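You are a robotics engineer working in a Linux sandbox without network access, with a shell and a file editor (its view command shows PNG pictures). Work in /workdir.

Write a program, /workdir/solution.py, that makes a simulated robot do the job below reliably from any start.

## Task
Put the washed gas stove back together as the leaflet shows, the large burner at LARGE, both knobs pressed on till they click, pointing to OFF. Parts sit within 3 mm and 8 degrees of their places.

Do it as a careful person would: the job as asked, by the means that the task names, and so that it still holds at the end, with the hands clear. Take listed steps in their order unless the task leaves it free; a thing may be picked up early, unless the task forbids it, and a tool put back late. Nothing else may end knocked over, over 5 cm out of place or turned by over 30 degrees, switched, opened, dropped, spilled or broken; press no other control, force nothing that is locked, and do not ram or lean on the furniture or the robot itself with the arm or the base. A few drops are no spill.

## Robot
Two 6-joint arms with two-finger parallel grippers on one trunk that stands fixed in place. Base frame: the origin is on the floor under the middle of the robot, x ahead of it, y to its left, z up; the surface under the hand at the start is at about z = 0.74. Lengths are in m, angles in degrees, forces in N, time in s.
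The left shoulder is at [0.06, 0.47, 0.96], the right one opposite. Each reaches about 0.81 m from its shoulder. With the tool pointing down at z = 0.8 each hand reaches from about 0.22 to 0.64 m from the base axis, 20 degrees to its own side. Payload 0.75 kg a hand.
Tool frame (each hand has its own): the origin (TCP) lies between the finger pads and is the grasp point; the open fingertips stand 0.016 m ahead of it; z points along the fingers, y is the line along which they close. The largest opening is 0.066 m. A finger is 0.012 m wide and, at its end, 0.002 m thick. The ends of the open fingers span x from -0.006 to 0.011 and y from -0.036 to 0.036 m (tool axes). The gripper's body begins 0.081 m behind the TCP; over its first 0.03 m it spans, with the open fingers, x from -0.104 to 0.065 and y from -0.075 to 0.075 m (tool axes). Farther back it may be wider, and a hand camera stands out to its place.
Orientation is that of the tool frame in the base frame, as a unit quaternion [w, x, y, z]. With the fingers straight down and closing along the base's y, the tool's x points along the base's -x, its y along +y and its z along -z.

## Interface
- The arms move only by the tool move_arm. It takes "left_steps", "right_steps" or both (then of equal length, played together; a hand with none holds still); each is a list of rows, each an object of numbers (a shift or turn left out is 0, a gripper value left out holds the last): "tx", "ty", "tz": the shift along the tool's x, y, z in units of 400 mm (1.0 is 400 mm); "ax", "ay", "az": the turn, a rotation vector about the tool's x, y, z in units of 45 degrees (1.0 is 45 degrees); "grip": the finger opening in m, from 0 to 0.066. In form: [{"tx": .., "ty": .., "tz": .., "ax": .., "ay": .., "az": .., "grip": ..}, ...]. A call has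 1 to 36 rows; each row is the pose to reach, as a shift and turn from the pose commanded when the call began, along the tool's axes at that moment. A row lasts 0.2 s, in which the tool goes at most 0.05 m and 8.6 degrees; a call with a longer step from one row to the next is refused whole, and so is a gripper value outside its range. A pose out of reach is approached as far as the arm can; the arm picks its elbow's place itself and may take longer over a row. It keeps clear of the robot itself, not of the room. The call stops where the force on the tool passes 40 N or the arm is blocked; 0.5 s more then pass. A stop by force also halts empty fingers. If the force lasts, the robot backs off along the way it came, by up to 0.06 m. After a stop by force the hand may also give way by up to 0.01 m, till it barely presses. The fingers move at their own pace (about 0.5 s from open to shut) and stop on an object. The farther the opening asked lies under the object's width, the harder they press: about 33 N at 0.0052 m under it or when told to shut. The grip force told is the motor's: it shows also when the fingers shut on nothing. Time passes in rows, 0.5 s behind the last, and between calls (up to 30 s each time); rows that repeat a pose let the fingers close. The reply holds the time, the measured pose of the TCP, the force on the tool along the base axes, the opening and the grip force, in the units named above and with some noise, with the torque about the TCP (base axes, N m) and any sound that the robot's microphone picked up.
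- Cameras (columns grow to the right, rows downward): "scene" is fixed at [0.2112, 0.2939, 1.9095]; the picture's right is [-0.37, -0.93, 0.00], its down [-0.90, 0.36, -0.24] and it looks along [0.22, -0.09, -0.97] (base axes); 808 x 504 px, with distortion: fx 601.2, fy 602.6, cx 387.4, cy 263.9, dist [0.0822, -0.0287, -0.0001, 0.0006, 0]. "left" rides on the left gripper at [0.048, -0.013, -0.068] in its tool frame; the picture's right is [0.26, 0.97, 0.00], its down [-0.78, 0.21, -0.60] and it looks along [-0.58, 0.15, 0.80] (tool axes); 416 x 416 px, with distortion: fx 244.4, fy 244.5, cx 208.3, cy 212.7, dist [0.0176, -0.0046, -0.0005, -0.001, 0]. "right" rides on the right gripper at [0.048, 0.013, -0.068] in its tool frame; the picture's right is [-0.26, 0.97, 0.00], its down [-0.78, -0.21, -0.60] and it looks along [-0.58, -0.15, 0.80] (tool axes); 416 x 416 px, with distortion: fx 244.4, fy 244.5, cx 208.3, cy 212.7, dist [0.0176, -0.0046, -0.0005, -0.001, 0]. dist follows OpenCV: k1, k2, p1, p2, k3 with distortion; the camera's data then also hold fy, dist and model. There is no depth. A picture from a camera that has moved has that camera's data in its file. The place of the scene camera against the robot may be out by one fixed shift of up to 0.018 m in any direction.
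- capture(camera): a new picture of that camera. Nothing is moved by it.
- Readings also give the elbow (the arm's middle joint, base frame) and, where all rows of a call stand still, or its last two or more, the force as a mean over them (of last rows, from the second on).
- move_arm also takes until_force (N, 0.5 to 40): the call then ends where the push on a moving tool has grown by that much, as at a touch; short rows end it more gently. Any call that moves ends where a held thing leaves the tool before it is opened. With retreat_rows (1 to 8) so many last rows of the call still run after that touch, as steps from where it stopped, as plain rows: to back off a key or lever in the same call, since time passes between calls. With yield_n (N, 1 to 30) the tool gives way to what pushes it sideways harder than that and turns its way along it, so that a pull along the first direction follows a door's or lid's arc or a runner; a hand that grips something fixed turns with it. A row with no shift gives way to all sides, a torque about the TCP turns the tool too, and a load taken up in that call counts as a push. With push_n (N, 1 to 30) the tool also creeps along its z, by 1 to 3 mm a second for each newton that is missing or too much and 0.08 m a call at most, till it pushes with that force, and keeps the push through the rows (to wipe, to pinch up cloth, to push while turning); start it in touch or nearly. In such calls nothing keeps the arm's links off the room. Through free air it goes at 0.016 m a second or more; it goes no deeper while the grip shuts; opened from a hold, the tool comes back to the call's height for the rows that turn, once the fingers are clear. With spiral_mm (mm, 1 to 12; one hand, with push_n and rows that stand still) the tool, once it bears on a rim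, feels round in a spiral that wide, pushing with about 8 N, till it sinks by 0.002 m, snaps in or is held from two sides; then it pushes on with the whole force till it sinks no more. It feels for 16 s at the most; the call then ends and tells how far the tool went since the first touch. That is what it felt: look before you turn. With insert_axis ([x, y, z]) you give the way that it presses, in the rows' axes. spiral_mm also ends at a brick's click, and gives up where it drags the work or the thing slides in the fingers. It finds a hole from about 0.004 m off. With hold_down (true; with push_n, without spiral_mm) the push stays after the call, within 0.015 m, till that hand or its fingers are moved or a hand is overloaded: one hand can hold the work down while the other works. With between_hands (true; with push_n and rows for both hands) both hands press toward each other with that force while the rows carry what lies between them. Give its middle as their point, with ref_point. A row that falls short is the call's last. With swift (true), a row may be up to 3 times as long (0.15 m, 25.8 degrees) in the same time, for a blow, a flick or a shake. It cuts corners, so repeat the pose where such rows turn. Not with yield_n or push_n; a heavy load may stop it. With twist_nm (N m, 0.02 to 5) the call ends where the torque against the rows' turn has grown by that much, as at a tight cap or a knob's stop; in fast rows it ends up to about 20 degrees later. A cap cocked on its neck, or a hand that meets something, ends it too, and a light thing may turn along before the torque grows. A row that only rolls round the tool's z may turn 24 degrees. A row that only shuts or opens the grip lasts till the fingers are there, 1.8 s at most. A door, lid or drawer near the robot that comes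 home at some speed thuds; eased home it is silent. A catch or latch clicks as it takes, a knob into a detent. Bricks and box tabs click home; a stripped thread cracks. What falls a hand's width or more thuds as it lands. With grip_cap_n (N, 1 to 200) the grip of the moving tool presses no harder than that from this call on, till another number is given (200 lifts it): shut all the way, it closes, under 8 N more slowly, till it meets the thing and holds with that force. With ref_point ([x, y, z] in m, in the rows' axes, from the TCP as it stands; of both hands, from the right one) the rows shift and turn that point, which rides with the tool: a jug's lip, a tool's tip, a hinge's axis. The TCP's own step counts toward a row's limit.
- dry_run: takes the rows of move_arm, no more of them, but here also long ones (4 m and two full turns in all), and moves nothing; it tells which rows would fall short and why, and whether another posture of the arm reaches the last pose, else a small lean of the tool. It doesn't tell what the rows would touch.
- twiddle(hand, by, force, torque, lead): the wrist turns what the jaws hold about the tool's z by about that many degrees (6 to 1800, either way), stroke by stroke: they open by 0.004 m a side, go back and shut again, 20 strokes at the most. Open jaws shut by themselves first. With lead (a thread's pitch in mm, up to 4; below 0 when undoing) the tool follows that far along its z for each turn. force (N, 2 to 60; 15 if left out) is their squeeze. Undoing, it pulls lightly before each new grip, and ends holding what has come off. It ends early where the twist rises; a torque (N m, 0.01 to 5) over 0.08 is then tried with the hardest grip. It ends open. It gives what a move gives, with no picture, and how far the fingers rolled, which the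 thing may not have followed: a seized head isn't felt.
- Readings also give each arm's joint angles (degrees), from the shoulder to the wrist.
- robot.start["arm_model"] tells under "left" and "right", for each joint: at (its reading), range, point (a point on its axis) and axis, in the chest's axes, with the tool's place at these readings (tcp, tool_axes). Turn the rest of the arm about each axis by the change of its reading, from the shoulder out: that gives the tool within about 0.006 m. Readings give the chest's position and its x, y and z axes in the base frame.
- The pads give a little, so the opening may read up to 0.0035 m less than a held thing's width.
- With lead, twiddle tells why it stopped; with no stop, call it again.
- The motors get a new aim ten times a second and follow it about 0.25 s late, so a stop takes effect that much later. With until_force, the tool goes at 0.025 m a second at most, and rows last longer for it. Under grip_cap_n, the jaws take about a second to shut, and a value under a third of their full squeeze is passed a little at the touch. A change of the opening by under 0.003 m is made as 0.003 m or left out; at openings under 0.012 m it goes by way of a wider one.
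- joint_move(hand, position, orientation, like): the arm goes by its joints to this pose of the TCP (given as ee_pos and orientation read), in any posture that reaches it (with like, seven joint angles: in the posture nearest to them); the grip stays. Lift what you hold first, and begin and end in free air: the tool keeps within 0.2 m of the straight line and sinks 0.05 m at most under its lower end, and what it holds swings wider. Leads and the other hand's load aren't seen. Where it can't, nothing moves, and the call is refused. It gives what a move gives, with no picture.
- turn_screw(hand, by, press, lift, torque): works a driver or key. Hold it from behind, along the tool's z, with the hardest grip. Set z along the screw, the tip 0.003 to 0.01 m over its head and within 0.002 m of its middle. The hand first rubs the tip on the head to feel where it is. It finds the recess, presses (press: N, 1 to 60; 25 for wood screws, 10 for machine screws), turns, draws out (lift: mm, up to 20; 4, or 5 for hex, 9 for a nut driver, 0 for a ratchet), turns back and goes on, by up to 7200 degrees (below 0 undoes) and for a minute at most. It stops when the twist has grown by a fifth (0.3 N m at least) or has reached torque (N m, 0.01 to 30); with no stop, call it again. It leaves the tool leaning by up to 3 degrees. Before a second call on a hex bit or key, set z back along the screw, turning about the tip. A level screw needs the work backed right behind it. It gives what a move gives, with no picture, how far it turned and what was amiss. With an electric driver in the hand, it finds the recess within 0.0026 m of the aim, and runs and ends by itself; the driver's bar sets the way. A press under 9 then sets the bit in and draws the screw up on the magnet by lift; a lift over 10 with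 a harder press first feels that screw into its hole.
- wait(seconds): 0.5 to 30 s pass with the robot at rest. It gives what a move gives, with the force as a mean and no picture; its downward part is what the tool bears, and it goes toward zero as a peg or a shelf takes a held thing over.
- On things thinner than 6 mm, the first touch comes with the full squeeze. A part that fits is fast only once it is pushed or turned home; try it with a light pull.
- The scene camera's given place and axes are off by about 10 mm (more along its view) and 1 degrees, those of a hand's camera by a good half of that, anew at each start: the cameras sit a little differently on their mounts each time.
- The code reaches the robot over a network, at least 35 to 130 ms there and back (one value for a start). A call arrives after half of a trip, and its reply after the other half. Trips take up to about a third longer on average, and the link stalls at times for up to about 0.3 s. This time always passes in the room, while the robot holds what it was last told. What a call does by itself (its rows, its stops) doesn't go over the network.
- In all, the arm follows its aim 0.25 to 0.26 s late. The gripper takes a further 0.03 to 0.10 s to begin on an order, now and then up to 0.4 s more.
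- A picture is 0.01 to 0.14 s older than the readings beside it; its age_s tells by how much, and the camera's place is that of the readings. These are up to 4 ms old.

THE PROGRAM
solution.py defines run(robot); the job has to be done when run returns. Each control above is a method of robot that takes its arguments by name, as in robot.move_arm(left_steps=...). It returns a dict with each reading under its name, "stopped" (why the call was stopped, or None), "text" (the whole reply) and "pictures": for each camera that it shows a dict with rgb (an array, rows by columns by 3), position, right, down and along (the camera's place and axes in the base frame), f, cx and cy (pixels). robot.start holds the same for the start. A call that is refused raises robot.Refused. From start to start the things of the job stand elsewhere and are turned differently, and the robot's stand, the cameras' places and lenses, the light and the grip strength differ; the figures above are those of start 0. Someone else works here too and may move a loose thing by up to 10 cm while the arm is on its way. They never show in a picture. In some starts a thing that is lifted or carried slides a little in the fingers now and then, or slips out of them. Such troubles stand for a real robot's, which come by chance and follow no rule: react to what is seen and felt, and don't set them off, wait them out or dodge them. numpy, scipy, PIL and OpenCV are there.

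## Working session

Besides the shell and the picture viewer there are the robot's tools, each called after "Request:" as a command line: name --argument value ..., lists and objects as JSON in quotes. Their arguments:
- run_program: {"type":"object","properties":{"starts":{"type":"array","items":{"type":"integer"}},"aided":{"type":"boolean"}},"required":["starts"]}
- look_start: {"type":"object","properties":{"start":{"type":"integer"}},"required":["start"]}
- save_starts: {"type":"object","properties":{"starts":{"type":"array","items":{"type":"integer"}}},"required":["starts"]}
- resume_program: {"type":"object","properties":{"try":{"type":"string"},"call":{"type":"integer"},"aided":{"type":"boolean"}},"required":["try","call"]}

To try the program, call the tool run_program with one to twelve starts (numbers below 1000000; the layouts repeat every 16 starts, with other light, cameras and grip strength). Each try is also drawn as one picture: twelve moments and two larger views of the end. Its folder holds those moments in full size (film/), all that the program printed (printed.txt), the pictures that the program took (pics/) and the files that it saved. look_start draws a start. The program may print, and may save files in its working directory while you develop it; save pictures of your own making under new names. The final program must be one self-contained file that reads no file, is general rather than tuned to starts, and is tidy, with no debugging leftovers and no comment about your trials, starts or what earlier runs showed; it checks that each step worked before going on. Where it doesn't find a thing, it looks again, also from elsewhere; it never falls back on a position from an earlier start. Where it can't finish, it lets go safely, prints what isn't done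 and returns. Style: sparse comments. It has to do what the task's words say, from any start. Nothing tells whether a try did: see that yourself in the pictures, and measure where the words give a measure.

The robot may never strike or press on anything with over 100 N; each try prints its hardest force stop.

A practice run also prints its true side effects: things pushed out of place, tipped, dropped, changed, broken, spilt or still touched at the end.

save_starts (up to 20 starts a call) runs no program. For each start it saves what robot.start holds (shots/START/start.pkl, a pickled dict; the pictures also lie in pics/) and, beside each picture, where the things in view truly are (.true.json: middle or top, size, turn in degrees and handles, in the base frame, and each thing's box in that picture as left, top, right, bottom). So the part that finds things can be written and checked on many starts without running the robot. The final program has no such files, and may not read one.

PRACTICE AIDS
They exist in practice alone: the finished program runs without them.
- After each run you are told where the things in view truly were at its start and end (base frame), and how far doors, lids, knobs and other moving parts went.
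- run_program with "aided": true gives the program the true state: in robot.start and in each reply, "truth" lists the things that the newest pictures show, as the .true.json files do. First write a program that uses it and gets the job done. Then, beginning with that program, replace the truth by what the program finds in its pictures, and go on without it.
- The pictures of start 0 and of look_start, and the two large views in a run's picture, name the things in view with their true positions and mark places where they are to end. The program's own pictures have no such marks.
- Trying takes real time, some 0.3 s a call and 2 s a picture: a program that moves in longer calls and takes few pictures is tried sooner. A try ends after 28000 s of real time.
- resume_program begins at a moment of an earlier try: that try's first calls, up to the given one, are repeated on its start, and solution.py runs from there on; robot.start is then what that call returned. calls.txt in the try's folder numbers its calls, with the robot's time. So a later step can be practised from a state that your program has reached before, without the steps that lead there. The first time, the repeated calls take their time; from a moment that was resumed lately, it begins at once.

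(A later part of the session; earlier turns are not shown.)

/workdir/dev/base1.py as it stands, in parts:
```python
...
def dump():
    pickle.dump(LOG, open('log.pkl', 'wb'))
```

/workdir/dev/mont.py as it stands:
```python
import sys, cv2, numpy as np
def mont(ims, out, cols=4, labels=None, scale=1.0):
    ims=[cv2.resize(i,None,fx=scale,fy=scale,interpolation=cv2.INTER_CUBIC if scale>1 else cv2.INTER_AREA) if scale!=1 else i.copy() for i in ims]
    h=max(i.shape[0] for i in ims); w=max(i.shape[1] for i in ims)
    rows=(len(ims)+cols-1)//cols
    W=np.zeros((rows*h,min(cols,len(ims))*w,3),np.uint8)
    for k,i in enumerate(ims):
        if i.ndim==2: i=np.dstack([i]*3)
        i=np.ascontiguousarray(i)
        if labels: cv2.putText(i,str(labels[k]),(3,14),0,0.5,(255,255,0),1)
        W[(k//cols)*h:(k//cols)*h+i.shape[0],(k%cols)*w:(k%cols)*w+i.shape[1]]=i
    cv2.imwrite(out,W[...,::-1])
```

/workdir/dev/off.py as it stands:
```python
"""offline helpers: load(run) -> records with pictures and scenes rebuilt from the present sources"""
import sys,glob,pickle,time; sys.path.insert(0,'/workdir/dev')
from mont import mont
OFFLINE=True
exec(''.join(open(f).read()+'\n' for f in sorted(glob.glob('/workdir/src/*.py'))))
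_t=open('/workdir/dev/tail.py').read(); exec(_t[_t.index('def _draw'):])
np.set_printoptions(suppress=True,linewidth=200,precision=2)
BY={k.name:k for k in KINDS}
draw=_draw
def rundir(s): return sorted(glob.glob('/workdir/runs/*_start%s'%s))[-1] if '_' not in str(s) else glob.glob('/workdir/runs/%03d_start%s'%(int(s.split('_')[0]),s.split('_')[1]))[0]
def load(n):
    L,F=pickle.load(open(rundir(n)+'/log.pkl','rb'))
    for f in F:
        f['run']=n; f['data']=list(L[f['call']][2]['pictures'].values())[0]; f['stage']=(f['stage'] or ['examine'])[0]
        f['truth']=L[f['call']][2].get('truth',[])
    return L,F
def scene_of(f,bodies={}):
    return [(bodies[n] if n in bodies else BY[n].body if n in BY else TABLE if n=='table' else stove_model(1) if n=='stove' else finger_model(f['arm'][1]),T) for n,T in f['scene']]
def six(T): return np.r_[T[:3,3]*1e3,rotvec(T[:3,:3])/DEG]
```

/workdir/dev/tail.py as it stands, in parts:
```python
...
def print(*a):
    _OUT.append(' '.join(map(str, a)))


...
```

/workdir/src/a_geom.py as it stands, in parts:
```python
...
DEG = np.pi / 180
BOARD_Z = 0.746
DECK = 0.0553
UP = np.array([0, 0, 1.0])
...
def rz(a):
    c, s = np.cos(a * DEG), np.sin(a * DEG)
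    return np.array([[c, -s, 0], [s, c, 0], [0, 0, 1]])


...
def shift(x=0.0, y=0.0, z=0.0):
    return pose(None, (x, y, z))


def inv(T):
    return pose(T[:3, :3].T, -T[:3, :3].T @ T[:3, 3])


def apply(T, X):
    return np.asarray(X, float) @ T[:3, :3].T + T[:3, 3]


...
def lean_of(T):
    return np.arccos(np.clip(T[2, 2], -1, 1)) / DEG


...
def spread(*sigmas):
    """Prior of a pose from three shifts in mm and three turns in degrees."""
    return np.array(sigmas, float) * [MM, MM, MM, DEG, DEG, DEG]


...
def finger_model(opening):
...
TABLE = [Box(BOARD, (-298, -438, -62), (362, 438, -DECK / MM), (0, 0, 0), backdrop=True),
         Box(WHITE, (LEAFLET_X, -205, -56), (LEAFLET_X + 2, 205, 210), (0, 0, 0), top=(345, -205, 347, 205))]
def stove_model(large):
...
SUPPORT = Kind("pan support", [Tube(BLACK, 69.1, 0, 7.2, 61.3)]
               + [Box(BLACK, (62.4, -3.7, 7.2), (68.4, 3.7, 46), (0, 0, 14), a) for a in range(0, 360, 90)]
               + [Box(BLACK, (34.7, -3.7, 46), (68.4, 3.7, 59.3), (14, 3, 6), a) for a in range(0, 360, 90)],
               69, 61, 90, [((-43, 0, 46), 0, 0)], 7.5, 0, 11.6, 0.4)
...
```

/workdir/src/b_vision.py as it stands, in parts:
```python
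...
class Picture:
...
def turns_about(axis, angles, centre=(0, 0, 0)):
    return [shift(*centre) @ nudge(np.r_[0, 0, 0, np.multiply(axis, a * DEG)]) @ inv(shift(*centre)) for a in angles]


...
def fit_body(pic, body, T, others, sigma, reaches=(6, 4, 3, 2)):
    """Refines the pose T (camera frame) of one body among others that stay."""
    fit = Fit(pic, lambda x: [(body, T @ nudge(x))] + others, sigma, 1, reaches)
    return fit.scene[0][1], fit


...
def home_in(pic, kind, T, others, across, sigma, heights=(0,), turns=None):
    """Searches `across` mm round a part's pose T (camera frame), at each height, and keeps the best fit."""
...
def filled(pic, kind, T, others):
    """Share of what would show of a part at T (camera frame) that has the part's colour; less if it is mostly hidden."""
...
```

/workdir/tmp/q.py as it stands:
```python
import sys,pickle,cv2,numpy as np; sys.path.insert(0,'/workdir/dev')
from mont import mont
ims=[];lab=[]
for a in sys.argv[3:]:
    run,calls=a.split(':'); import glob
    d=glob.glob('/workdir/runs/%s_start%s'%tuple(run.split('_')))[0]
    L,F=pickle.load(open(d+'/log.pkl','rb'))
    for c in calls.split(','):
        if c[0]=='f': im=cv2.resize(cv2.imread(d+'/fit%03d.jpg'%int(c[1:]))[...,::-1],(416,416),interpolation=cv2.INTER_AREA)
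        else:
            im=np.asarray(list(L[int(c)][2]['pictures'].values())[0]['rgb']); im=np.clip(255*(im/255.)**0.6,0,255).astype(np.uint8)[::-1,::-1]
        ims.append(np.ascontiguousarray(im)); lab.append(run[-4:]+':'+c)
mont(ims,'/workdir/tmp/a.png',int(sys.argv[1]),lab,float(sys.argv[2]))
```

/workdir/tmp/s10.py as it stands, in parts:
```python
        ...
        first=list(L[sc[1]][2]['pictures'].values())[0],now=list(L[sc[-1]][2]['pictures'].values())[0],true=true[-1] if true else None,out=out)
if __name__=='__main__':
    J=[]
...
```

View /workdir/tmp/a.png

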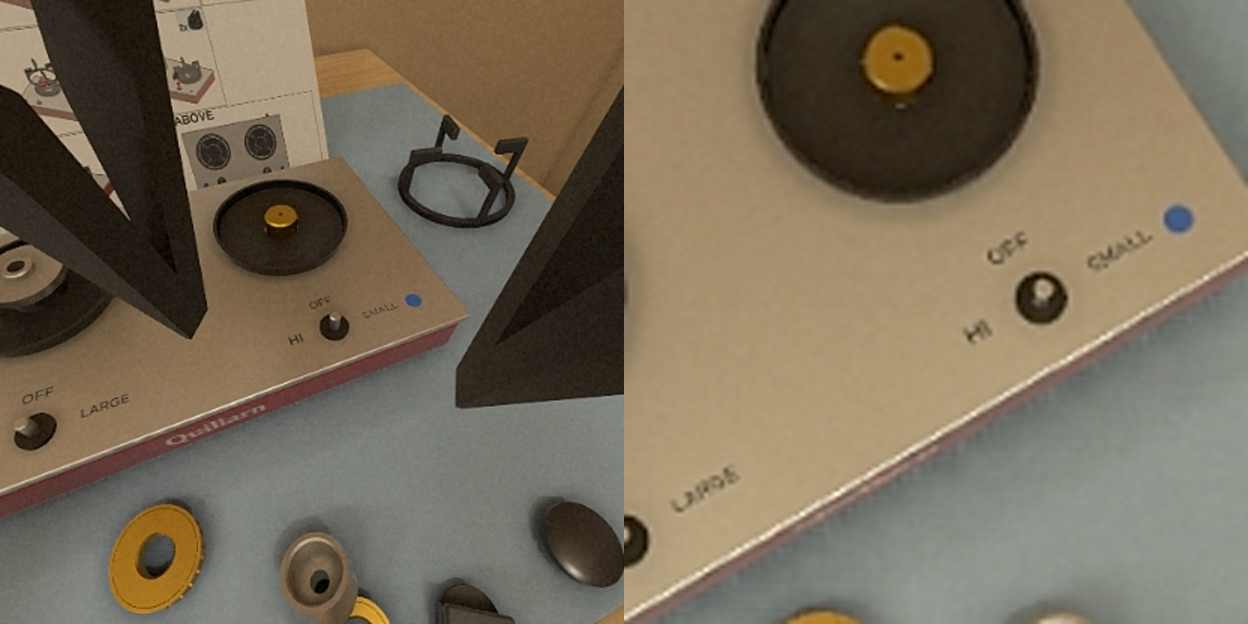

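```bash
cd /workdir && f(){ awk -v a=$2 -v b=$3 '{c=substr($0,1,3)+0; if(c>0)k=c} k>=a&&k<=b' runs/034_start$1/trace.txt | sed -e "s/survey \[.*/survey/" | cut -c1-170; }; f 5616 505 545; grep -B8 -A2 'stopped' runs/034_start5616/trace.txt | cut -c1-200 | sed -e "s/survey \[.*/survey/"| head -30; f 5619 543 575; f 5617 675 715
```

```text
505 DROP knob [504.5 272.3 887.3]
Trying again: dropped
510 survey
510 PICK knob left tilt 18 t=1426
513   MISS sight the knob is not where it was m 0.24/129
Trying again: the knob is not where it was
519 survey
519 PICK knob left tilt 18 t=1462
522   MISS sight the knob is not where it was m 0.22/130
Trying again: the knob is not where it was
528 survey
528 PICK knob left tilt 18 t=1497
531   MISS sight the knob is not where it was m 0.26/128
Trying again: the knob is not where it was
537 survey
Trying again: the hands cannot get at the knob
538 survey
538 PICK knob left tilt 18 t=1532
541   sight [ 0.   0.  -0.6] z -0.5 pad [ 2.5 -1.  81.4] m 0.18/153
543   MISS sight the knob is not where it was m 0.17/122
Trying again: the knob is not where it was
549 PICK knob left tilt 18 t=1578
552   sight [0.  0.  0.9] z 0.9 pad [ 0.4 -0.7 80.6] m 0.28/140
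556   sight [0.  0.  0.4] z 0.4 pad [-1.9  6.7 36. ] m 0.46/21
560   sight [0.  0.  0.2] z 0.2 pad [-3.   2.  24.4] m 0.30/13
564   sight [ 0.   0.  -2.4] z -2.3 pad [-3.1  0.6 24.5] m 0.27/11
568   sight [ 0.   0.  -0.3] z -0.3 pad [-7.  -1.6 20.9] m 0.67/12
572   MISS sight the knob is not where it was m 0.17/119
Trying again: the knob is not where it was
573    !! stopped in row 1 (left hand): the force on the tool passed its limit at 45 N (the readings are from after the stop); the commanded pose is now the measured one ['stopped in row 1 (left hand)
Trying again: the left arm was stopped: stopped in row 1 (left hand): the force on the tool passed its limit at 45 N (the readings are from after the stop); the commanded pose is now the measured one
579 survey
579 PICK knob left tilt 18 t=1669
543 DROP large flame ring [679.5 242.2 874.7]
Trying again: dropped
552 SEARCH large flame ring [679.5 242.2 874.7] []
570 survey
Trying again: the large flame ring was not found
675    !! None ['heard: thud']
675 DROP knob [476.9  96.4 886.9]
Trying again: dropped
681 survey
681 PICK knob left tilt 18 t=2271
684   sight [0.  0.  0.8] z 0.8 pad [-3.9 -2.8 81. ] m 0.43/117
686   sight [0.  0.  2.1] z 2.1 pad [ 2.5  2.9 38.6] m 0.18/146
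690   sight [0.  0.  3.2] z 3.2 pad [-0.7  1.2 17. ] m 0.25/136
693   MISS check_hold the knob is not in the fingers m 0.17/117
Trying again: the knob is not in the fingers
703 survey
703 PICK knob left tilt 18 t=2342
706   sight [0.  0.  3.8] z 3.8 pad [-0.1  2.9 79.6] m 0.23/139
708   MISS sight the knob is not where it was m 0.15/141
Trying again: the knob is not where it was
714 survey
714 PICK knob left tilt 18 t=2383
```

```bash
cd /workdir && python3 tmp/q.py 4 0.9 034_5618:56,58,306,329 034_5614:506,508 034_5617:308,329 034_5616:513,552 034_5619:552 034_5617:684
```

```text
(no output)
```

View /workdir/tmp/a.png

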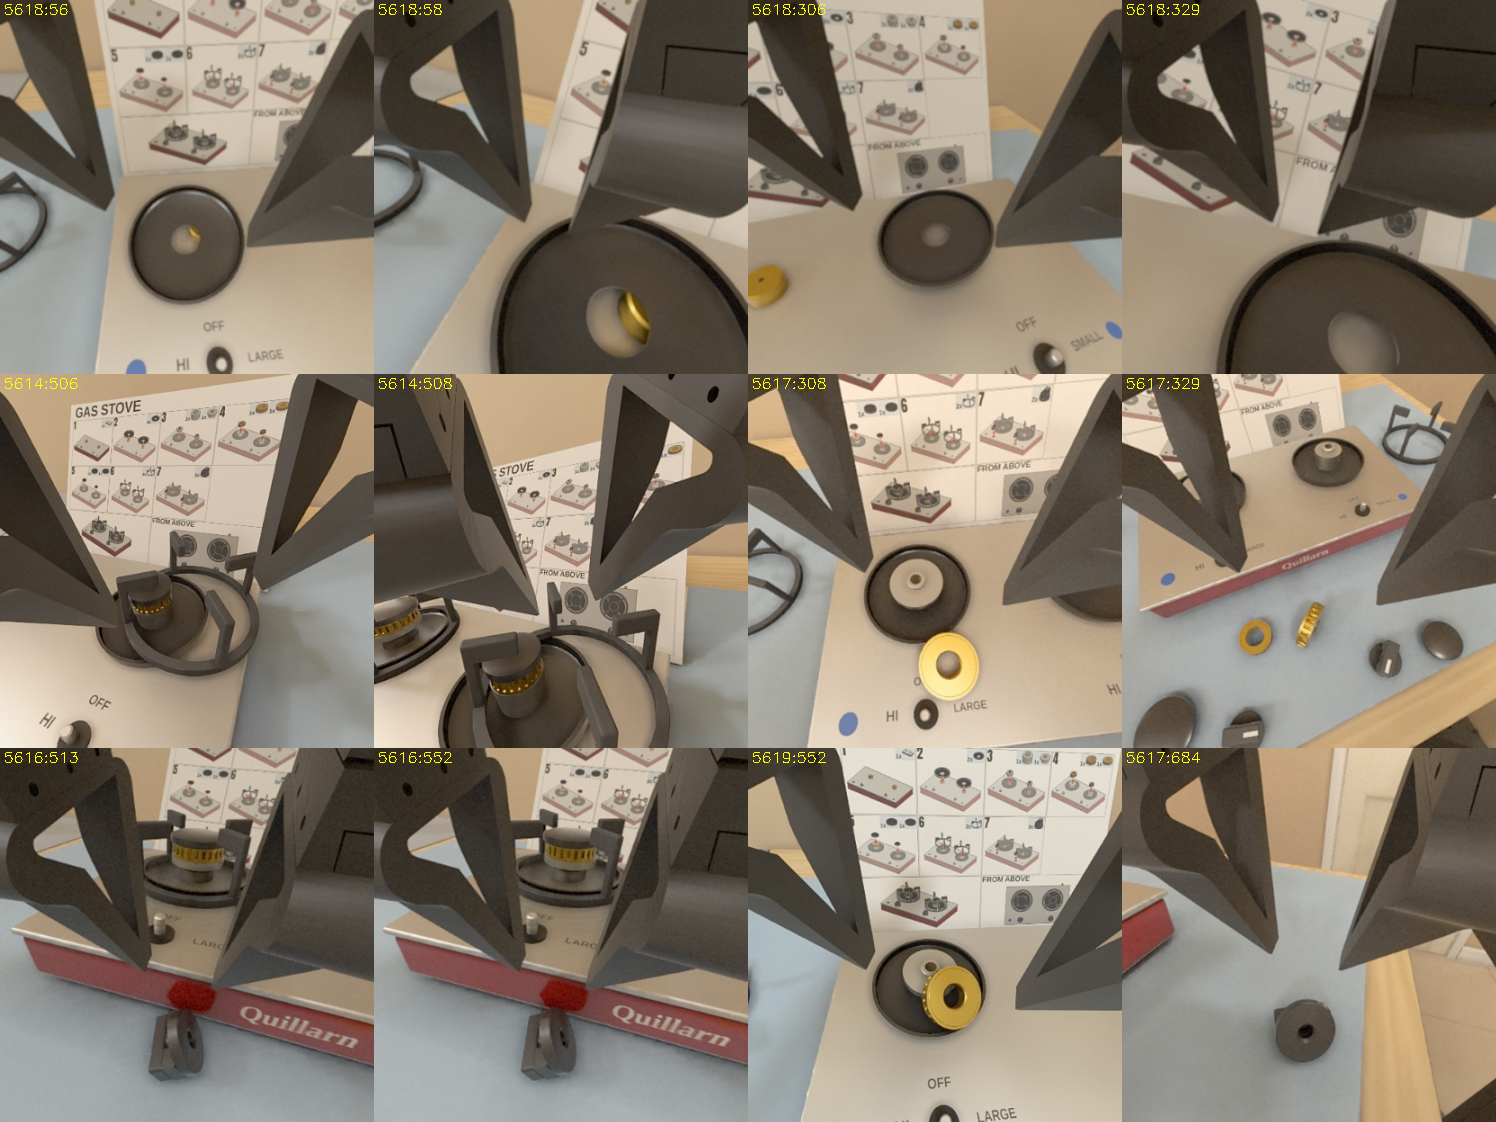

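```bash
cd /workdir && cat > tmp/s16.py <<'E'
import sys,re,os; sys.path.insert(0,'/workdir/dev')
from off import *
R=[]
for d in sorted(glob.glob('runs/02[2-5]_*')+glob.glob('runs/03*')):
    if not os.path.exists(d+'/log.pkl'): continue
    tr=open(d+'/trace.txt').read()
    if 'Trying again' not in tr and 'TIP' not in tr: continue
    L,F=pickle.load(open(d+'/log.pkl','rb')); dropped=set(); stage={}
    for l in tr.split('\n'):
        if l[:3].strip().isdigit():
            c=int(l[:3])
            for k in ('SEARCH','EXAMINE','sight'):
                if k in l[:16]: stage[c]=k
            if 'PICK' in l: name=' '.join(l.split()[2:-4])
            if c in stage: stage[c]=(stage[c],) if isinstance(stage[c],str) else stage[c]
    first=None; cnt={}
    for f in F:
        c=f['call']
        if c not in stage or f['cam'] is None: continue
        st=stage[c][0]; name=f['scene'][0][0]
        if name not in BY:
            l=[l for l in tr.split('\n') if l[:3].strip()==str(c) and ('SEARCH' in l or 'EXAMINE' in l)]
            if not l: continue
            name=[k for k in BY if k in l[0]][0]
        if st=='SEARCH': dropped.add(name)
        kind=BY[name]; W=f['cam']@f['scene'][0][1]
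        fit=[f['cam']@T for n,T in f['scene'][1:] if n==name]
        T=[t for t in L[c][2].get('truth',[]) if name in t['name'] and all(np.linalg.norm(U[:2,3]-t['centre'][:2])>0.015 for U in fit)]
        if not T: continue
        t=min(T,key=lambda t:np.linalg.norm(t['centre'][:2]-W[:2,3]))
        if np.linalg.norm(t['centre'][:2]-W[:2,3])>(0.03 if st=='sight' else 0.09): continue
        if t.get('tilt',0)<4 and name not in dropped and st=='sight': continue
        key=(name,tuple(np.round(t['centre'],2)),st); cnt[key]=cnt.get(key,0)+1
        if cnt[key]>(5 if t.get('tilt',0)>4 else 3) or st!='sight' and cnt[key]>1: continue
        R.append(dict(d=d[5:].replace('start',''),c=c,stage=st,name=name,data=list(L[c][2]['pictures'].values())[0],camera=f['cam'],others=f['scene'][1:],opening=f['arm'][1],true=t))
pickle.dump(R,open('tmp/askew.pkl','wb')); print(len(R))
from collections import Counter
print(Counter((r['name'],r['stage']) for r in R if r['true'].get('tilt',0)<4))
print(Counter((r['d'],r['name'],r['true'].get('tilt'),r['true']['centre'][2]) for r in R if 4<=r['true'].get('tilt',0)<55 or r['name']=='knob' and r['true'].get('tilt',0)>4))
E
timeout 550 python3 tmp/s16.py
```

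```text
534
Counter({('drip pan', 'sight'): 54, ('large burner base', 'sight'): 36, ('pan support', 'sight'): 30, ('small burner base', 'sight'): 30, ('knob', 'sight'): 25, ('small flame ring', 'sight'): 24, ('large burner cap', 'sight'): 13, ('large burner base', 'EXAMINE'): 13, ('drip pan', 'SEARCH'): 12, ('large burner base', 'SEARCH'): 12, ('small burner cap', 'sight'): 12, ('small burner base', 'SEARCH'): 11, ('small burner base', 'EXAMINE'): 10, ('large flame ring', 'sight'): 9, ('small flame ring', 'SEARCH'): 6, ('knob', 'SEARCH'): 6, ('large burner cap', 'SEARCH'): 6, ('small burner cap', 'EXAMINE'): 6, ('large burner cap', 'EXAMINE'): 6, ('small flame ring', 'EXAMINE'): 5, ('small burner cap', 'SEARCH'): 5, ('pan support', 'SEARCH'): 4, ('large flame ring', 'SEARCH'): 4, ('large flame ring', 'EXAMINE'): 4})
Counter({('034_5617', 'knob', 121, 0.759): 16, ('034_5614', 'pan support', 7, 0.84): 7, ('022_171', 'drip pan', 5, 0.811): 5, ('024_197', 'pan support', 7, 0.84): 5, ('034_5616', 'large burner base', 14, 0.823): 5, ('034_5616', 'knob', 121, 0.759): 5, ('034_5617', 'small burner cap', 18, 0.756): 5, ('034_5618', 'drip pan', 14, 0.82): 5, ('034_5618', 'drip pan', 11, 0.817): 5, ('022_168', 'pan support', 10, 0.843): 4, ('024_197', 'pan support', 9, 0.842): 4, ('024_197', 'knob', 31, 0.82): 4, ('025_200', 'pan support', 6, 0.838): 4, ('034_5617', 'knob', 122, 0.759): 4, ('034_5614', 'pan support', 8, 0.841): 3, ('034_5616', 'knob', 29, 0.825): 3, ('034_5617', 'knob', 124, 0.759): 3, ('024_197', 'knob', 36, 0.821): 2, ('034_5617', 'large flame ring', 14, 0.814): 2, ('034_5617', 'knob', 180, 0.758): 2, ('034_5618', 'drip pan', 15, 0.821): 2, ('022_161', 'drip pan', 15, 0.821): 1, ('024_197', 'knob', 32, 0.821): 1, ('030_5601', 'knob', 14, 0.762): 1, ('034_5614', 'pan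 support', 10, 0.842): 1, ('034_5614', 'pan support', 8, 0.84): 1, ('034_5617', 'knob', 123, 0.759): 1, ('034_5617', 'knob', 125, 0.759): 1, ('034_5617', 'knob', 126, 0.759): 1, ('034_5617', 'knob', 116, 0.76): 1, ('034_5617', 'knob', 120, 0.759): 1, ('034_5619', 'large flame ring', 38, 0.829): 1})
```

```bash
cd /workdir && cat > tmp/s17.py <<'E'
import sys,re,os; sys.path.insert(0,'/workdir/dev')
from off import *
from multiprocessing import Pool
R=pickle.load(open('tmp/askew.pkl','rb'))
def askew(pic, kind, T, others, across):
    yaws = turns_about(UP, np.arange(0, kind.period or 1, 15 if kind is SUPPORT else 30))
    tips = [shift(z=kind.radius * np.sin(lean * DEG)) @ turns_about(rz(a)[0], [lean])[0]
            for lean in ((10,) if kind.radius > 0.04 else (13, 32)) for a in range(0, 360, 60)]
    sigma = spread(5, 5, 4, 6, 6, 12)
    T = max((home_in(pic, kind, T, others, across, sigma, turns=[tip @ yaw for yaw in yaws]) for tip in tips), key=lambda f: f[1].match[0]*min(1,f[1].seen[0]/40))[0]
    return fit_body(pic, kind.body, T, others, sigma*[1,1,1,1,1,bool(kind.period)])
def scene(r):
    names=[n for n,T in r['others']]
    return [(stove_model(1) if i==0 else TABLE if i==1 else finger_model(r['opening']) if i==len(names)-1 else BY[n].body,T) for i,(n,T) in enumerate(r['others'])]
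def job(i):
    r=R[i]; pic=Picture(r['data']); kind=BY[r['name']]; others=scene(r); t=r['true']; cam=r['camera']; rng=np.random.default_rng(i)
    tilt=t.get('tilt',0)
    z=t['centre'][2]-kind.height/2 if tilt<4 else BOARD_Z+DECK*(t['centre'][2]>0.79)
    G=inv(cam)@shift(*(np.array(t['centre'][:2])+rng.uniform(-.006,.006,2)),z); t0=time.time()
    out=[]
    for T,fit in (home_in(pic,kind,G,others,15,spread(4,4,3,1,1,6),(-4,0,4)),askew(pic,kind,G,others,15)):
        W=cam@T; e=(apply(W,UP*kind.height/2)-t['centre'])*1e3
        out.append('m %.2f/%3d f %.2f lean %2.0f e %3.0f %3.0f %3.0f'%(fit.match[0],fit.seen[0],filled(pic,kind,T,others),lean_of(W),*e))
    return '%s %3d %-6s %-11s tilt %2d | %s | %s'%(r['d'],r['c'],r['stage'][:6],r['name'].replace('burner ','').replace('flame ',''),tilt,*out)
if __name__=='__main__':
    I=[i for i,r in enumerate(R) if eval(sys.argv[1],dict(t=r['true'].get('tilt',0),r=r,i=i))]
    with Pool(2) as p:
        for l in p.imap(job,I): print(l,flush=True)
E
export OMP_NUM_THREADS=1 OPENBLAS_NUM_THREADS=1; time timeout 570 python3 tmp/s17.py '4<=t<55'
```

```text
022_161 171 SEARCH drip pan    tilt 15 | m 0.21/435 f 0.89 lean  0 e  13  -5 -12 | m 0.35/466 f 0.98 lean 15 e   3   5  -1
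022_168 355 SEARCH pan support tilt 10 | m 0.36/395 f 0.79 lean  1 e   3   2 -10 | m 0.65/435 f 0.98 lean 10 e  -2   1   1
022_168 357 sight  pan support tilt 10 | m 0.28/368 f 0.51 lean  0 e   2   1  -7 | m 0.62/470 f 0.94 lean  9 e  -3   2   1
022_168 359 sight  pan support tilt 10 | m 0.27/419 f 0.71 lean  0 e   3   0  -8 | m 0.71/418 f 0.96 lean 10 e  -3   1   2
022_168 361 sight  pan support tilt 10 | m 0.32/308 f 0.53 lean  0 e   3   0 -11 | m 0.74/410 f 0.74 lean  9 e  -3   1   2
022_171 114 SEARCH drip pan    tilt  5 | m 0.61/575 f 0.99 lean  1 e  -6   3  -0 | m 0.55/603 f 0.90 lean  5 e -10   3  12
022_171 116 sight  drip pan    tilt  5 | m 0.20/541 f 0.99 lean  1 e  -2   3  -3 | m 0.34/448 f 0.93 lean 10 e  -8  -1   7
022_171 118 sight  drip pan    tilt  5 | m 0.27/416 f 0.99 lean  1 e  -3   4  -1 | m 0.45/414 f 0.96 lean  4 e  -5   3   2
022_171 120 sight  drip pan    tilt  5 | m 0.38/380 f 0.97 lean  0 e  -4   3   0 | m 0.29/396 f 0.81 lean 10 e  -8  -2   7
022_171 122 sight  drip pan    tilt  5 | m 0.39/372 f 0.94 lean  0 e  -5   3   0 | m 0.33/396 f 0.84 lean  7 e  -8  -1   6
024_197 430 SEARCH pan support tilt  7 | m 0.44/379 f 0.98 lean  1 e   3  -3  -7 | m 0.65/440 f 0.97 lean  7 e   2  -0   0
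024_197 432 sight  pan support tilt  7 | m 0.32/420 f 0.94 lean  2 e   4  -3  -4 | m 0.61/407 f 0.97 lean  6 e   2  -1   1
024_197 434 sight  pan support tilt  7 | m 0.31/408 f 0.83 lean  1 e   4  -3  -6 | m 0.59/402 f 0.91 lean  7 e   2  -1   1
024_197 437 sight  pan support tilt  7 | m 0.34/292 f 0.61 lean  0 e   6  -2  -9 | m 0.59/322 f 0.61 lean  7 e   2  -1   1
024_197 440 sight  pan support tilt  7 | m 0.31/300 f 0.62 lean  0 e   6  -2  -9 | m 0.59/335 f 0.62 lean  7 e   2  -1   1
024_197 454 SEARCH pan support tilt  9 | m 0.30/407 f 0.85 lean  0 e   7  -1  -8 | m 0.54/447 f 0.98 lean 10 e   2  -1   2
024_197 456 sight  pan support tilt  9 | m 0.21/488 f 0.72 lean  0 e   8  -2  -7 | m 0.60/443 f 0.95 lean 10 e   3  -1   2
024_197 459 sight  pan support tilt  9 | m 0.26/419 f 0.68 lean  0 e   8  -2  -8 | m 0.61/439 f 0.95 lean 10 e   2  -2   2
024_197 463 sight  pan support tilt  9 | m 0.27/306 f 0.50 lean  0 e   8  -3  -8 | m 0.65/453 f 0.70 lean  9 e   3  -1   3
024_197 629 SEARCH knob        tilt 36 | m 0.26/ 80 f 0.82 lean  0 e   7  -4  -7 | m 0.70/ 92 f 0.90 lean 35 e   3  -3   0
024_197 631 sight  knob        tilt 36 | m 0.25/148 f 0.72 lean  0 e   4  -2  -7 | m 0.72/146 f 0.86 lean 35 e   3  -3   2
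024_197 635 sight  knob        tilt 31 | m 0.20/113 f 0.88 lean  0 e  -9  -7  -8 | m 0.73/122 f 0.94 lean 32 e   1  -3   2
024_197 667 sight  knob        tilt 31 | m 0.43/134 f 0.31 lean  0 e   8   0  -8 | m 0.64/140 f 0.46 lean 30 e   1  -2   4
024_197 669 sight  knob        tilt 31 | m 0.36/137 f 0.44 lean  0 e   7   2  -6 | m 0.59/141 f 0.60 lean 30 e   1  -2   4
024_197 671 sight  knob        tilt 32 | m 0.25/135 f 0.68 lean  0 e  10  -4  -7 | m 0.52/127 f 0.60 lean 28 e  -1  -0   5
024_197 673 sight  knob        tilt 31 | m 0.31/131 f 0.63 lean  0 e   7   2  -6 | m 0.59/119 f 0.79 lean 30 e   2  -3   3
025_200 337 SEARCH pan support tilt  6 | m 0.43/391 f 0.93 lean  1 e  -0  -2  -5 | m 0.65/400 f 0.98 lean  6 e  -2   0   2
025_200 339 sight  pan support tilt  6 | m 0.33/474 f 0.95 lean  1 e  -1  -1  -2 | m 0.65/452 f 0.98 lean  6 e  -2   1   2
025_200 341 sight  pan support tilt  6 | m 0.25/478 f 0.89 lean  1 e   0  -2  -5 | m 0.69/463 f 0.98 lean  6 e  -2   1   3
025_200 344 sight  pan support tilt  6 | m 0.35/287 f 0.62 lean  0 e   0  -2  -6 | m 0.72/425 f 0.76 lean  6 e  -3   1   3
030_5601 225 sight  knob        tilt 14 | m 0.41/154 f 0.92 lean  0 e   5  -3  -3 | m 0.72/162 f 0.92 lean 15 e   3   1  -0
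034_5614 506 SEARCH pan support tilt  7 | m 0.35/385 f 0.94 lean  1 e   8   1 -10 | m 0.73/428 f 0.98 lean  7 e   3  -2   1
034_5614 508 sight  pan support tilt  7 | m 0.23/342 f 0.91 lean  0 e  11   4  -8 | m 0.76/385 f 0.98 lean  7 e   3  -3   2
034_5614 510 sight  pan support tilt  7 | m 0.27/365 f 0.87 lean  1 e   6   0  -8 | m 0.79/426 f 0.96 lean  7 e   3  -3   2
034_5614 514 sight  pan support tilt  8 | m 0.27/357 f 0.78 lean  0 e   9   2 -11 | m 0.72/402 f 0.90 lean  8 e   4  -2   2
034_5614 518 sight  pan support tilt 10 | m 0.28/351 f 0.75 lean  1 e   8   2 -10 | m 0.73/404 f 0.91 lean  9 e   4  -2   1
034_5614 529 sight  pan support tilt  7 | m 0.27/343 f 0.91 lean  1 e   9   4  -6 | m 0.76/355 f 0.91 lean  7 e   3  -2   2
034_5614 531 sight  pan support tilt  7 | m 0.27/394 f 0.86 lean  1 e   6   1  -8 | m 0.73/424 f 0.97 lean  7 e   3  -2   1
034_5614 535 sight  pan support tilt  8 | m 0.30/341 f 0.75 lean  0 e   7   1 -10 | m 0.71/406 f 0.92 lean  7 e   4  -3   1
034_5614 560 sight  pan support tilt  8 | m 0.31/357 f 0.78 lean  0 e   7   1  -9 | m 0.72/408 f 0.91 lean  7 e   4  -2   2
034_5614 564 sight  pan support tilt  8 | m 0.30/362 f 0.76 lean  0 e   7   1 -10 | m 0.72/409 f 0.89 lean  8 e   3  -3   1
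034_5614 573 SEARCH pan support tilt  7 | m 0.33/385 f 0.94 lean  1 e   7   1  -9 | m 0.70/427 f 0.98 lean  7 e   3  -2   2
034_5614 575 sight  pan support tilt  7 | m 0.26/375 f 0.90 lean  1 e   9   4  -5 | m 0.75/392 f 0.97 lean  7 e   3  -3   2
034_5616 129 SEARCH large base  tilt 14 | m 0.60/102 f 0.90 lean  0 e   6   6  -8 | m 0.90/ 93 f 0.91 lean 13 e   2   4   1
034_5616 131 EXAMIN large base  tilt 14 | m 0.49/ 49 f 0.53 lean  0 e  11   5 -11 | m 0.65/ 90 f 0.66 lean 15 e   1   1  -1
034_5616 157 sight  large base  tilt 14 | m 0.68/133 f 0.93 lean  0 e   4   4  -4 | m 0.84/136 f 0.94 lean 14 e   3   3   0
034_5616 159 sight  large base  tilt 14 | m 0.70/135 f 0.93 lean  0 e   4   3  -2 | m 0.91/136 f 0.93 lean 14 e   2   3   1
034_5616 163 sight  large base  tilt 14 | m 0.55/134 f 0.92 lean  0 e   4   3  -2 | m 0.91/135 f 0.91 lean 14 e   2   3   1
034_5616 650 SEARCH knob        tilt 29 | m 0.45/ 85 f 0.92 lean  0 e   9   3  -7 | m 0.86/ 89 f 0.93 lean 29 e   4   1   1
034_5616 652 sight  knob        tilt 29 | m 0.37/128 f 0.80 lean  0 e   9  -8  -8 | m 0.55/117 f 0.92 lean 32 e   4   1   1
034_5616 655 sight  knob        tilt 29 | m 0.32/120 f 0.81 lean  0 e  12  -6 -12 | m 0.78/116 f 0.94 lean 32 e  10  -0  -4
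034_5617 308 SEARCH large ring  tilt 14 | m 0.73/121 f 0.40 lean  0 e   3   4  -8 | m 0.84/113 f 0.38 lean 12 e   3   3  -9
034_5617 310 EXAMIN large ring  tilt 14 | m 0.45/ 94 f 0.92 lean  0 e  13   6 -10 | m 0.71/144 f 0.95 lean 16 e   5   3   1
034_5617 489 EXAMIN small cap   tilt 18 | m 0.27/ 62 f 0.89 lean  0 e   4   4  -3 | m 0.66/ 77 f 0.99 lean 17 e   4   4   0
034_5617 491 sight  small cap   tilt 18 | m 0.44/ 77 f 0.96 lean  0 e   4   1  -3 | m 0.68/ 95 f 0.97 lean 19 e   4   3   1
034_5617 493 sight  small cap   tilt 18 | m 0.29/ 75 f 0.95 lean  0 e   3   1  -4 | m 0.68/ 94 f 0.98 lean 18 e   4   3   0
034_5617 495 sight  small cap   tilt 18 | m 0.20/ 76 f 0.72 lean  0 e   3   2  -3 | m 0.75/ 93 f 0.81 lean 17 e   4   3   1
034_5617 498 sight  small cap   tilt 18 | m 0.24/ 75 f 0.80 lean  0 e   4   3  -4 | m 0.71/ 93 f 0.85 lean 17 e   4   4   1
034_5618  56 SEARCH drip pan    tilt 14 | m 0.25/499 f 0.98 lean  0 e  10   5  -8 | m 0.35/579 f 0.97 lean  4 e   4   7  -1
034_5618  58 sight  drip pan    tilt 14 | m 0.11/645 f 0.93 lean  0 e  14  12 -13 | m 0.36/660 f 0.95 lean 11 e   5   7   2
034_5618  60 sight  drip pan    tilt 14 | m 0.18/411 f 0.99 lean  0 e  10   3 -10 | m 0.33/480 f 0.99 lean 12 e   5   7  -0
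034_5618  62 sight  drip pan    tilt 15 | m 0.23/338 f 0.87 lean  0 e  12   3 -11 | m 0.38/476 f 0.92 lean 15 e   4   7   0
034_5618  64 sight  drip pan    tilt 14 | m 0.18/327 f 0.94 lean  0 e  15  -0 -16 | m 0.37/477 f 0.96 lean 15 e   4   7   1
034_5618 113 sight  drip pan    tilt 14 | m 0.14/603 f 0.95 lean  0 e  20   8 -14 | m 0.38/659 f 0.94 lean 11 e   5   7   3
034_5618 292 sight  drip pan    tilt 15 | m 0.19/343 f 0.97 lean  0 e   9   1  -8 | m 0.38/461 f 0.96 lean 15 e   4   7   0
034_5618 306 SEARCH drip pan    tilt 11 | m 0.14/445 f 0.98 lean  0 e  12   4  -9 | m 0.24/510 f 0.88 lean  8 e   5   6   3
034_5618 329 sight  drip pan    tilt 11 | m 0.09/625 f 0.94 lean  0 e   7   9  -9 | m 0.36/679 f 0.99 lean 11 e   8   7   1
034_5618 361 sight  drip pan    tilt 11 | m 0.12/691 f 0.89 lean  0 e  20   7  -8 | m 0.36/653 f 0.99 lean 12 e   8   7   0
034_5618 393 sight  drip pan    tilt 11 | m 0.11/635 f 0.91 lean  0 e  14   9  -8 | m 0.34/654 f 0.98 lean 11 e   8   7   0
034_5618 425 sight  drip pan    tilt 11 | m 0.12/657 f 0.91 lean  0 e  13  11  -9 | m 0.36/670 f 0.99 lean 12 e   8   7   0
034_5619 552 SEARCH large ring  tilt 38 | m 0.58/ 71 f 0.85 lean  0 e   2  -4 -17 | m 0.70/117 f 0.86 lean 40 e  -4  -0  -1
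real	2m20.372s
user	4m29.544s
sys	0m6.622s
```

```bash
cd /workdir && export OMP_NUM_THREADS=1 OPENBLAS_NUM_THREADS=1; time timeout 575 python3 tmp/s17.py 't<4 and (i%2==0 or r["name"]=="drip pan")' > tmp/neg.txt; python3 - <<'E'
import re
rows=[]
for l in open('/workdir/tmp/neg.txt'):
    a,b,c=l.split('|'); m0=float(b.split()[1].split('/')[0]); m1=float(c.split()[1].split('/')[0]); lean=float(c.split('lean')[1].split()[0])
    rows.append((m1-m0,lean,l.rstrip()))
print(len(rows),sum(l>4 for d,l,_ in rows))
for d,l,s in sorted(rows,reverse=True):
    if l>=4 and d>0.0: print(s)
E
```

```text
210 64
022_171 431 sight  large cap   tilt  0 | m 0.31/ 86 f 0.98 lean  0 e   2   3   0 | m 0.60/ 99 f 0.98 lean 23 e   4  -2  13
022_171 318 sight  large cap   tilt  0 | m 0.26/ 79 f 0.99 lean  0 e   3  -2  -0 | m 0.52/101 f 0.92 lean 22 e -12   4  14
022_171 682 sight  large cap   tilt  0 | m 0.27/ 87 f 0.93 lean  0 e  -4   7   0 | m 0.51/103 f 0.93 lean 21 e  -9   5  15
034_5616 207 SEARCH small base  tilt  0 | m 0.59/ 53 f 0.91 lean  0 e   2   1  -1 | m 0.80/ 58 f 0.92 lean 10 e   3   0   2
024_205 121 sight  drip pan    tilt  0 | m 0.17/242 f 0.94 lean  1 e  14  -3  -1 | m 0.33/306 f 0.91 lean  9 e   4  -4  12
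034_5619 122 sight  small cap   tilt  0 | m 0.59/110 f 0.99 lean  0 e  -3  -0   1 | m 0.69/108 f 0.99 lean  7 e  -2  -1   1
034_5615 412 sight  small cap   tilt  0 | m 0.62/107 f 0.92 lean  0 e  -1  -5  -1 | m 0.71/107 f 0.93 lean  7 e  -1  -5   0
032_5607 485 sight  large cap   tilt  0 | m 0.66/141 f 0.94 lean  0 e   2  -0  -0 | m 0.75/140 f 0.94 lean  5 e   3   1  -0
024_197  96 sight  drip pan    tilt  0 | m 0.33/307 f 0.70 lean  0 e   2  -2   2 | m 0.41/278 f 0.57 lean 12 e  -1  -0  17
022_161 151 sight  drip pan    tilt  0 | m 0.30/475 f 0.79 lean  0 e  12   1   3 | m 0.34/520 f 0.77 lean  7 e  -4  12  12
024_197 157 sight  drip pan    tilt  0 | m 0.30/349 f 0.95 lean  0 e   4  -2   2 | m 0.32/415 f 0.76 lean  7 e  -0   1   8
024_194 167 SEARCH small base  tilt  0 | m 0.91/ 31 f 0.92 lean  0 e   5   5  -1 | m 0.92/ 32 f 0.92 lean 13 e   7   8   2
034_5619 259 SEARCH small cap   tilt  0 | m 0.84/ 51 f 0.94 lean  0 e  -0   1  -5 | m 0.85/ 50 f 0.95 lean 12 e  -2   1   1
real	4m12.880s
user	8m8.196s
sys	0m11.494s
```

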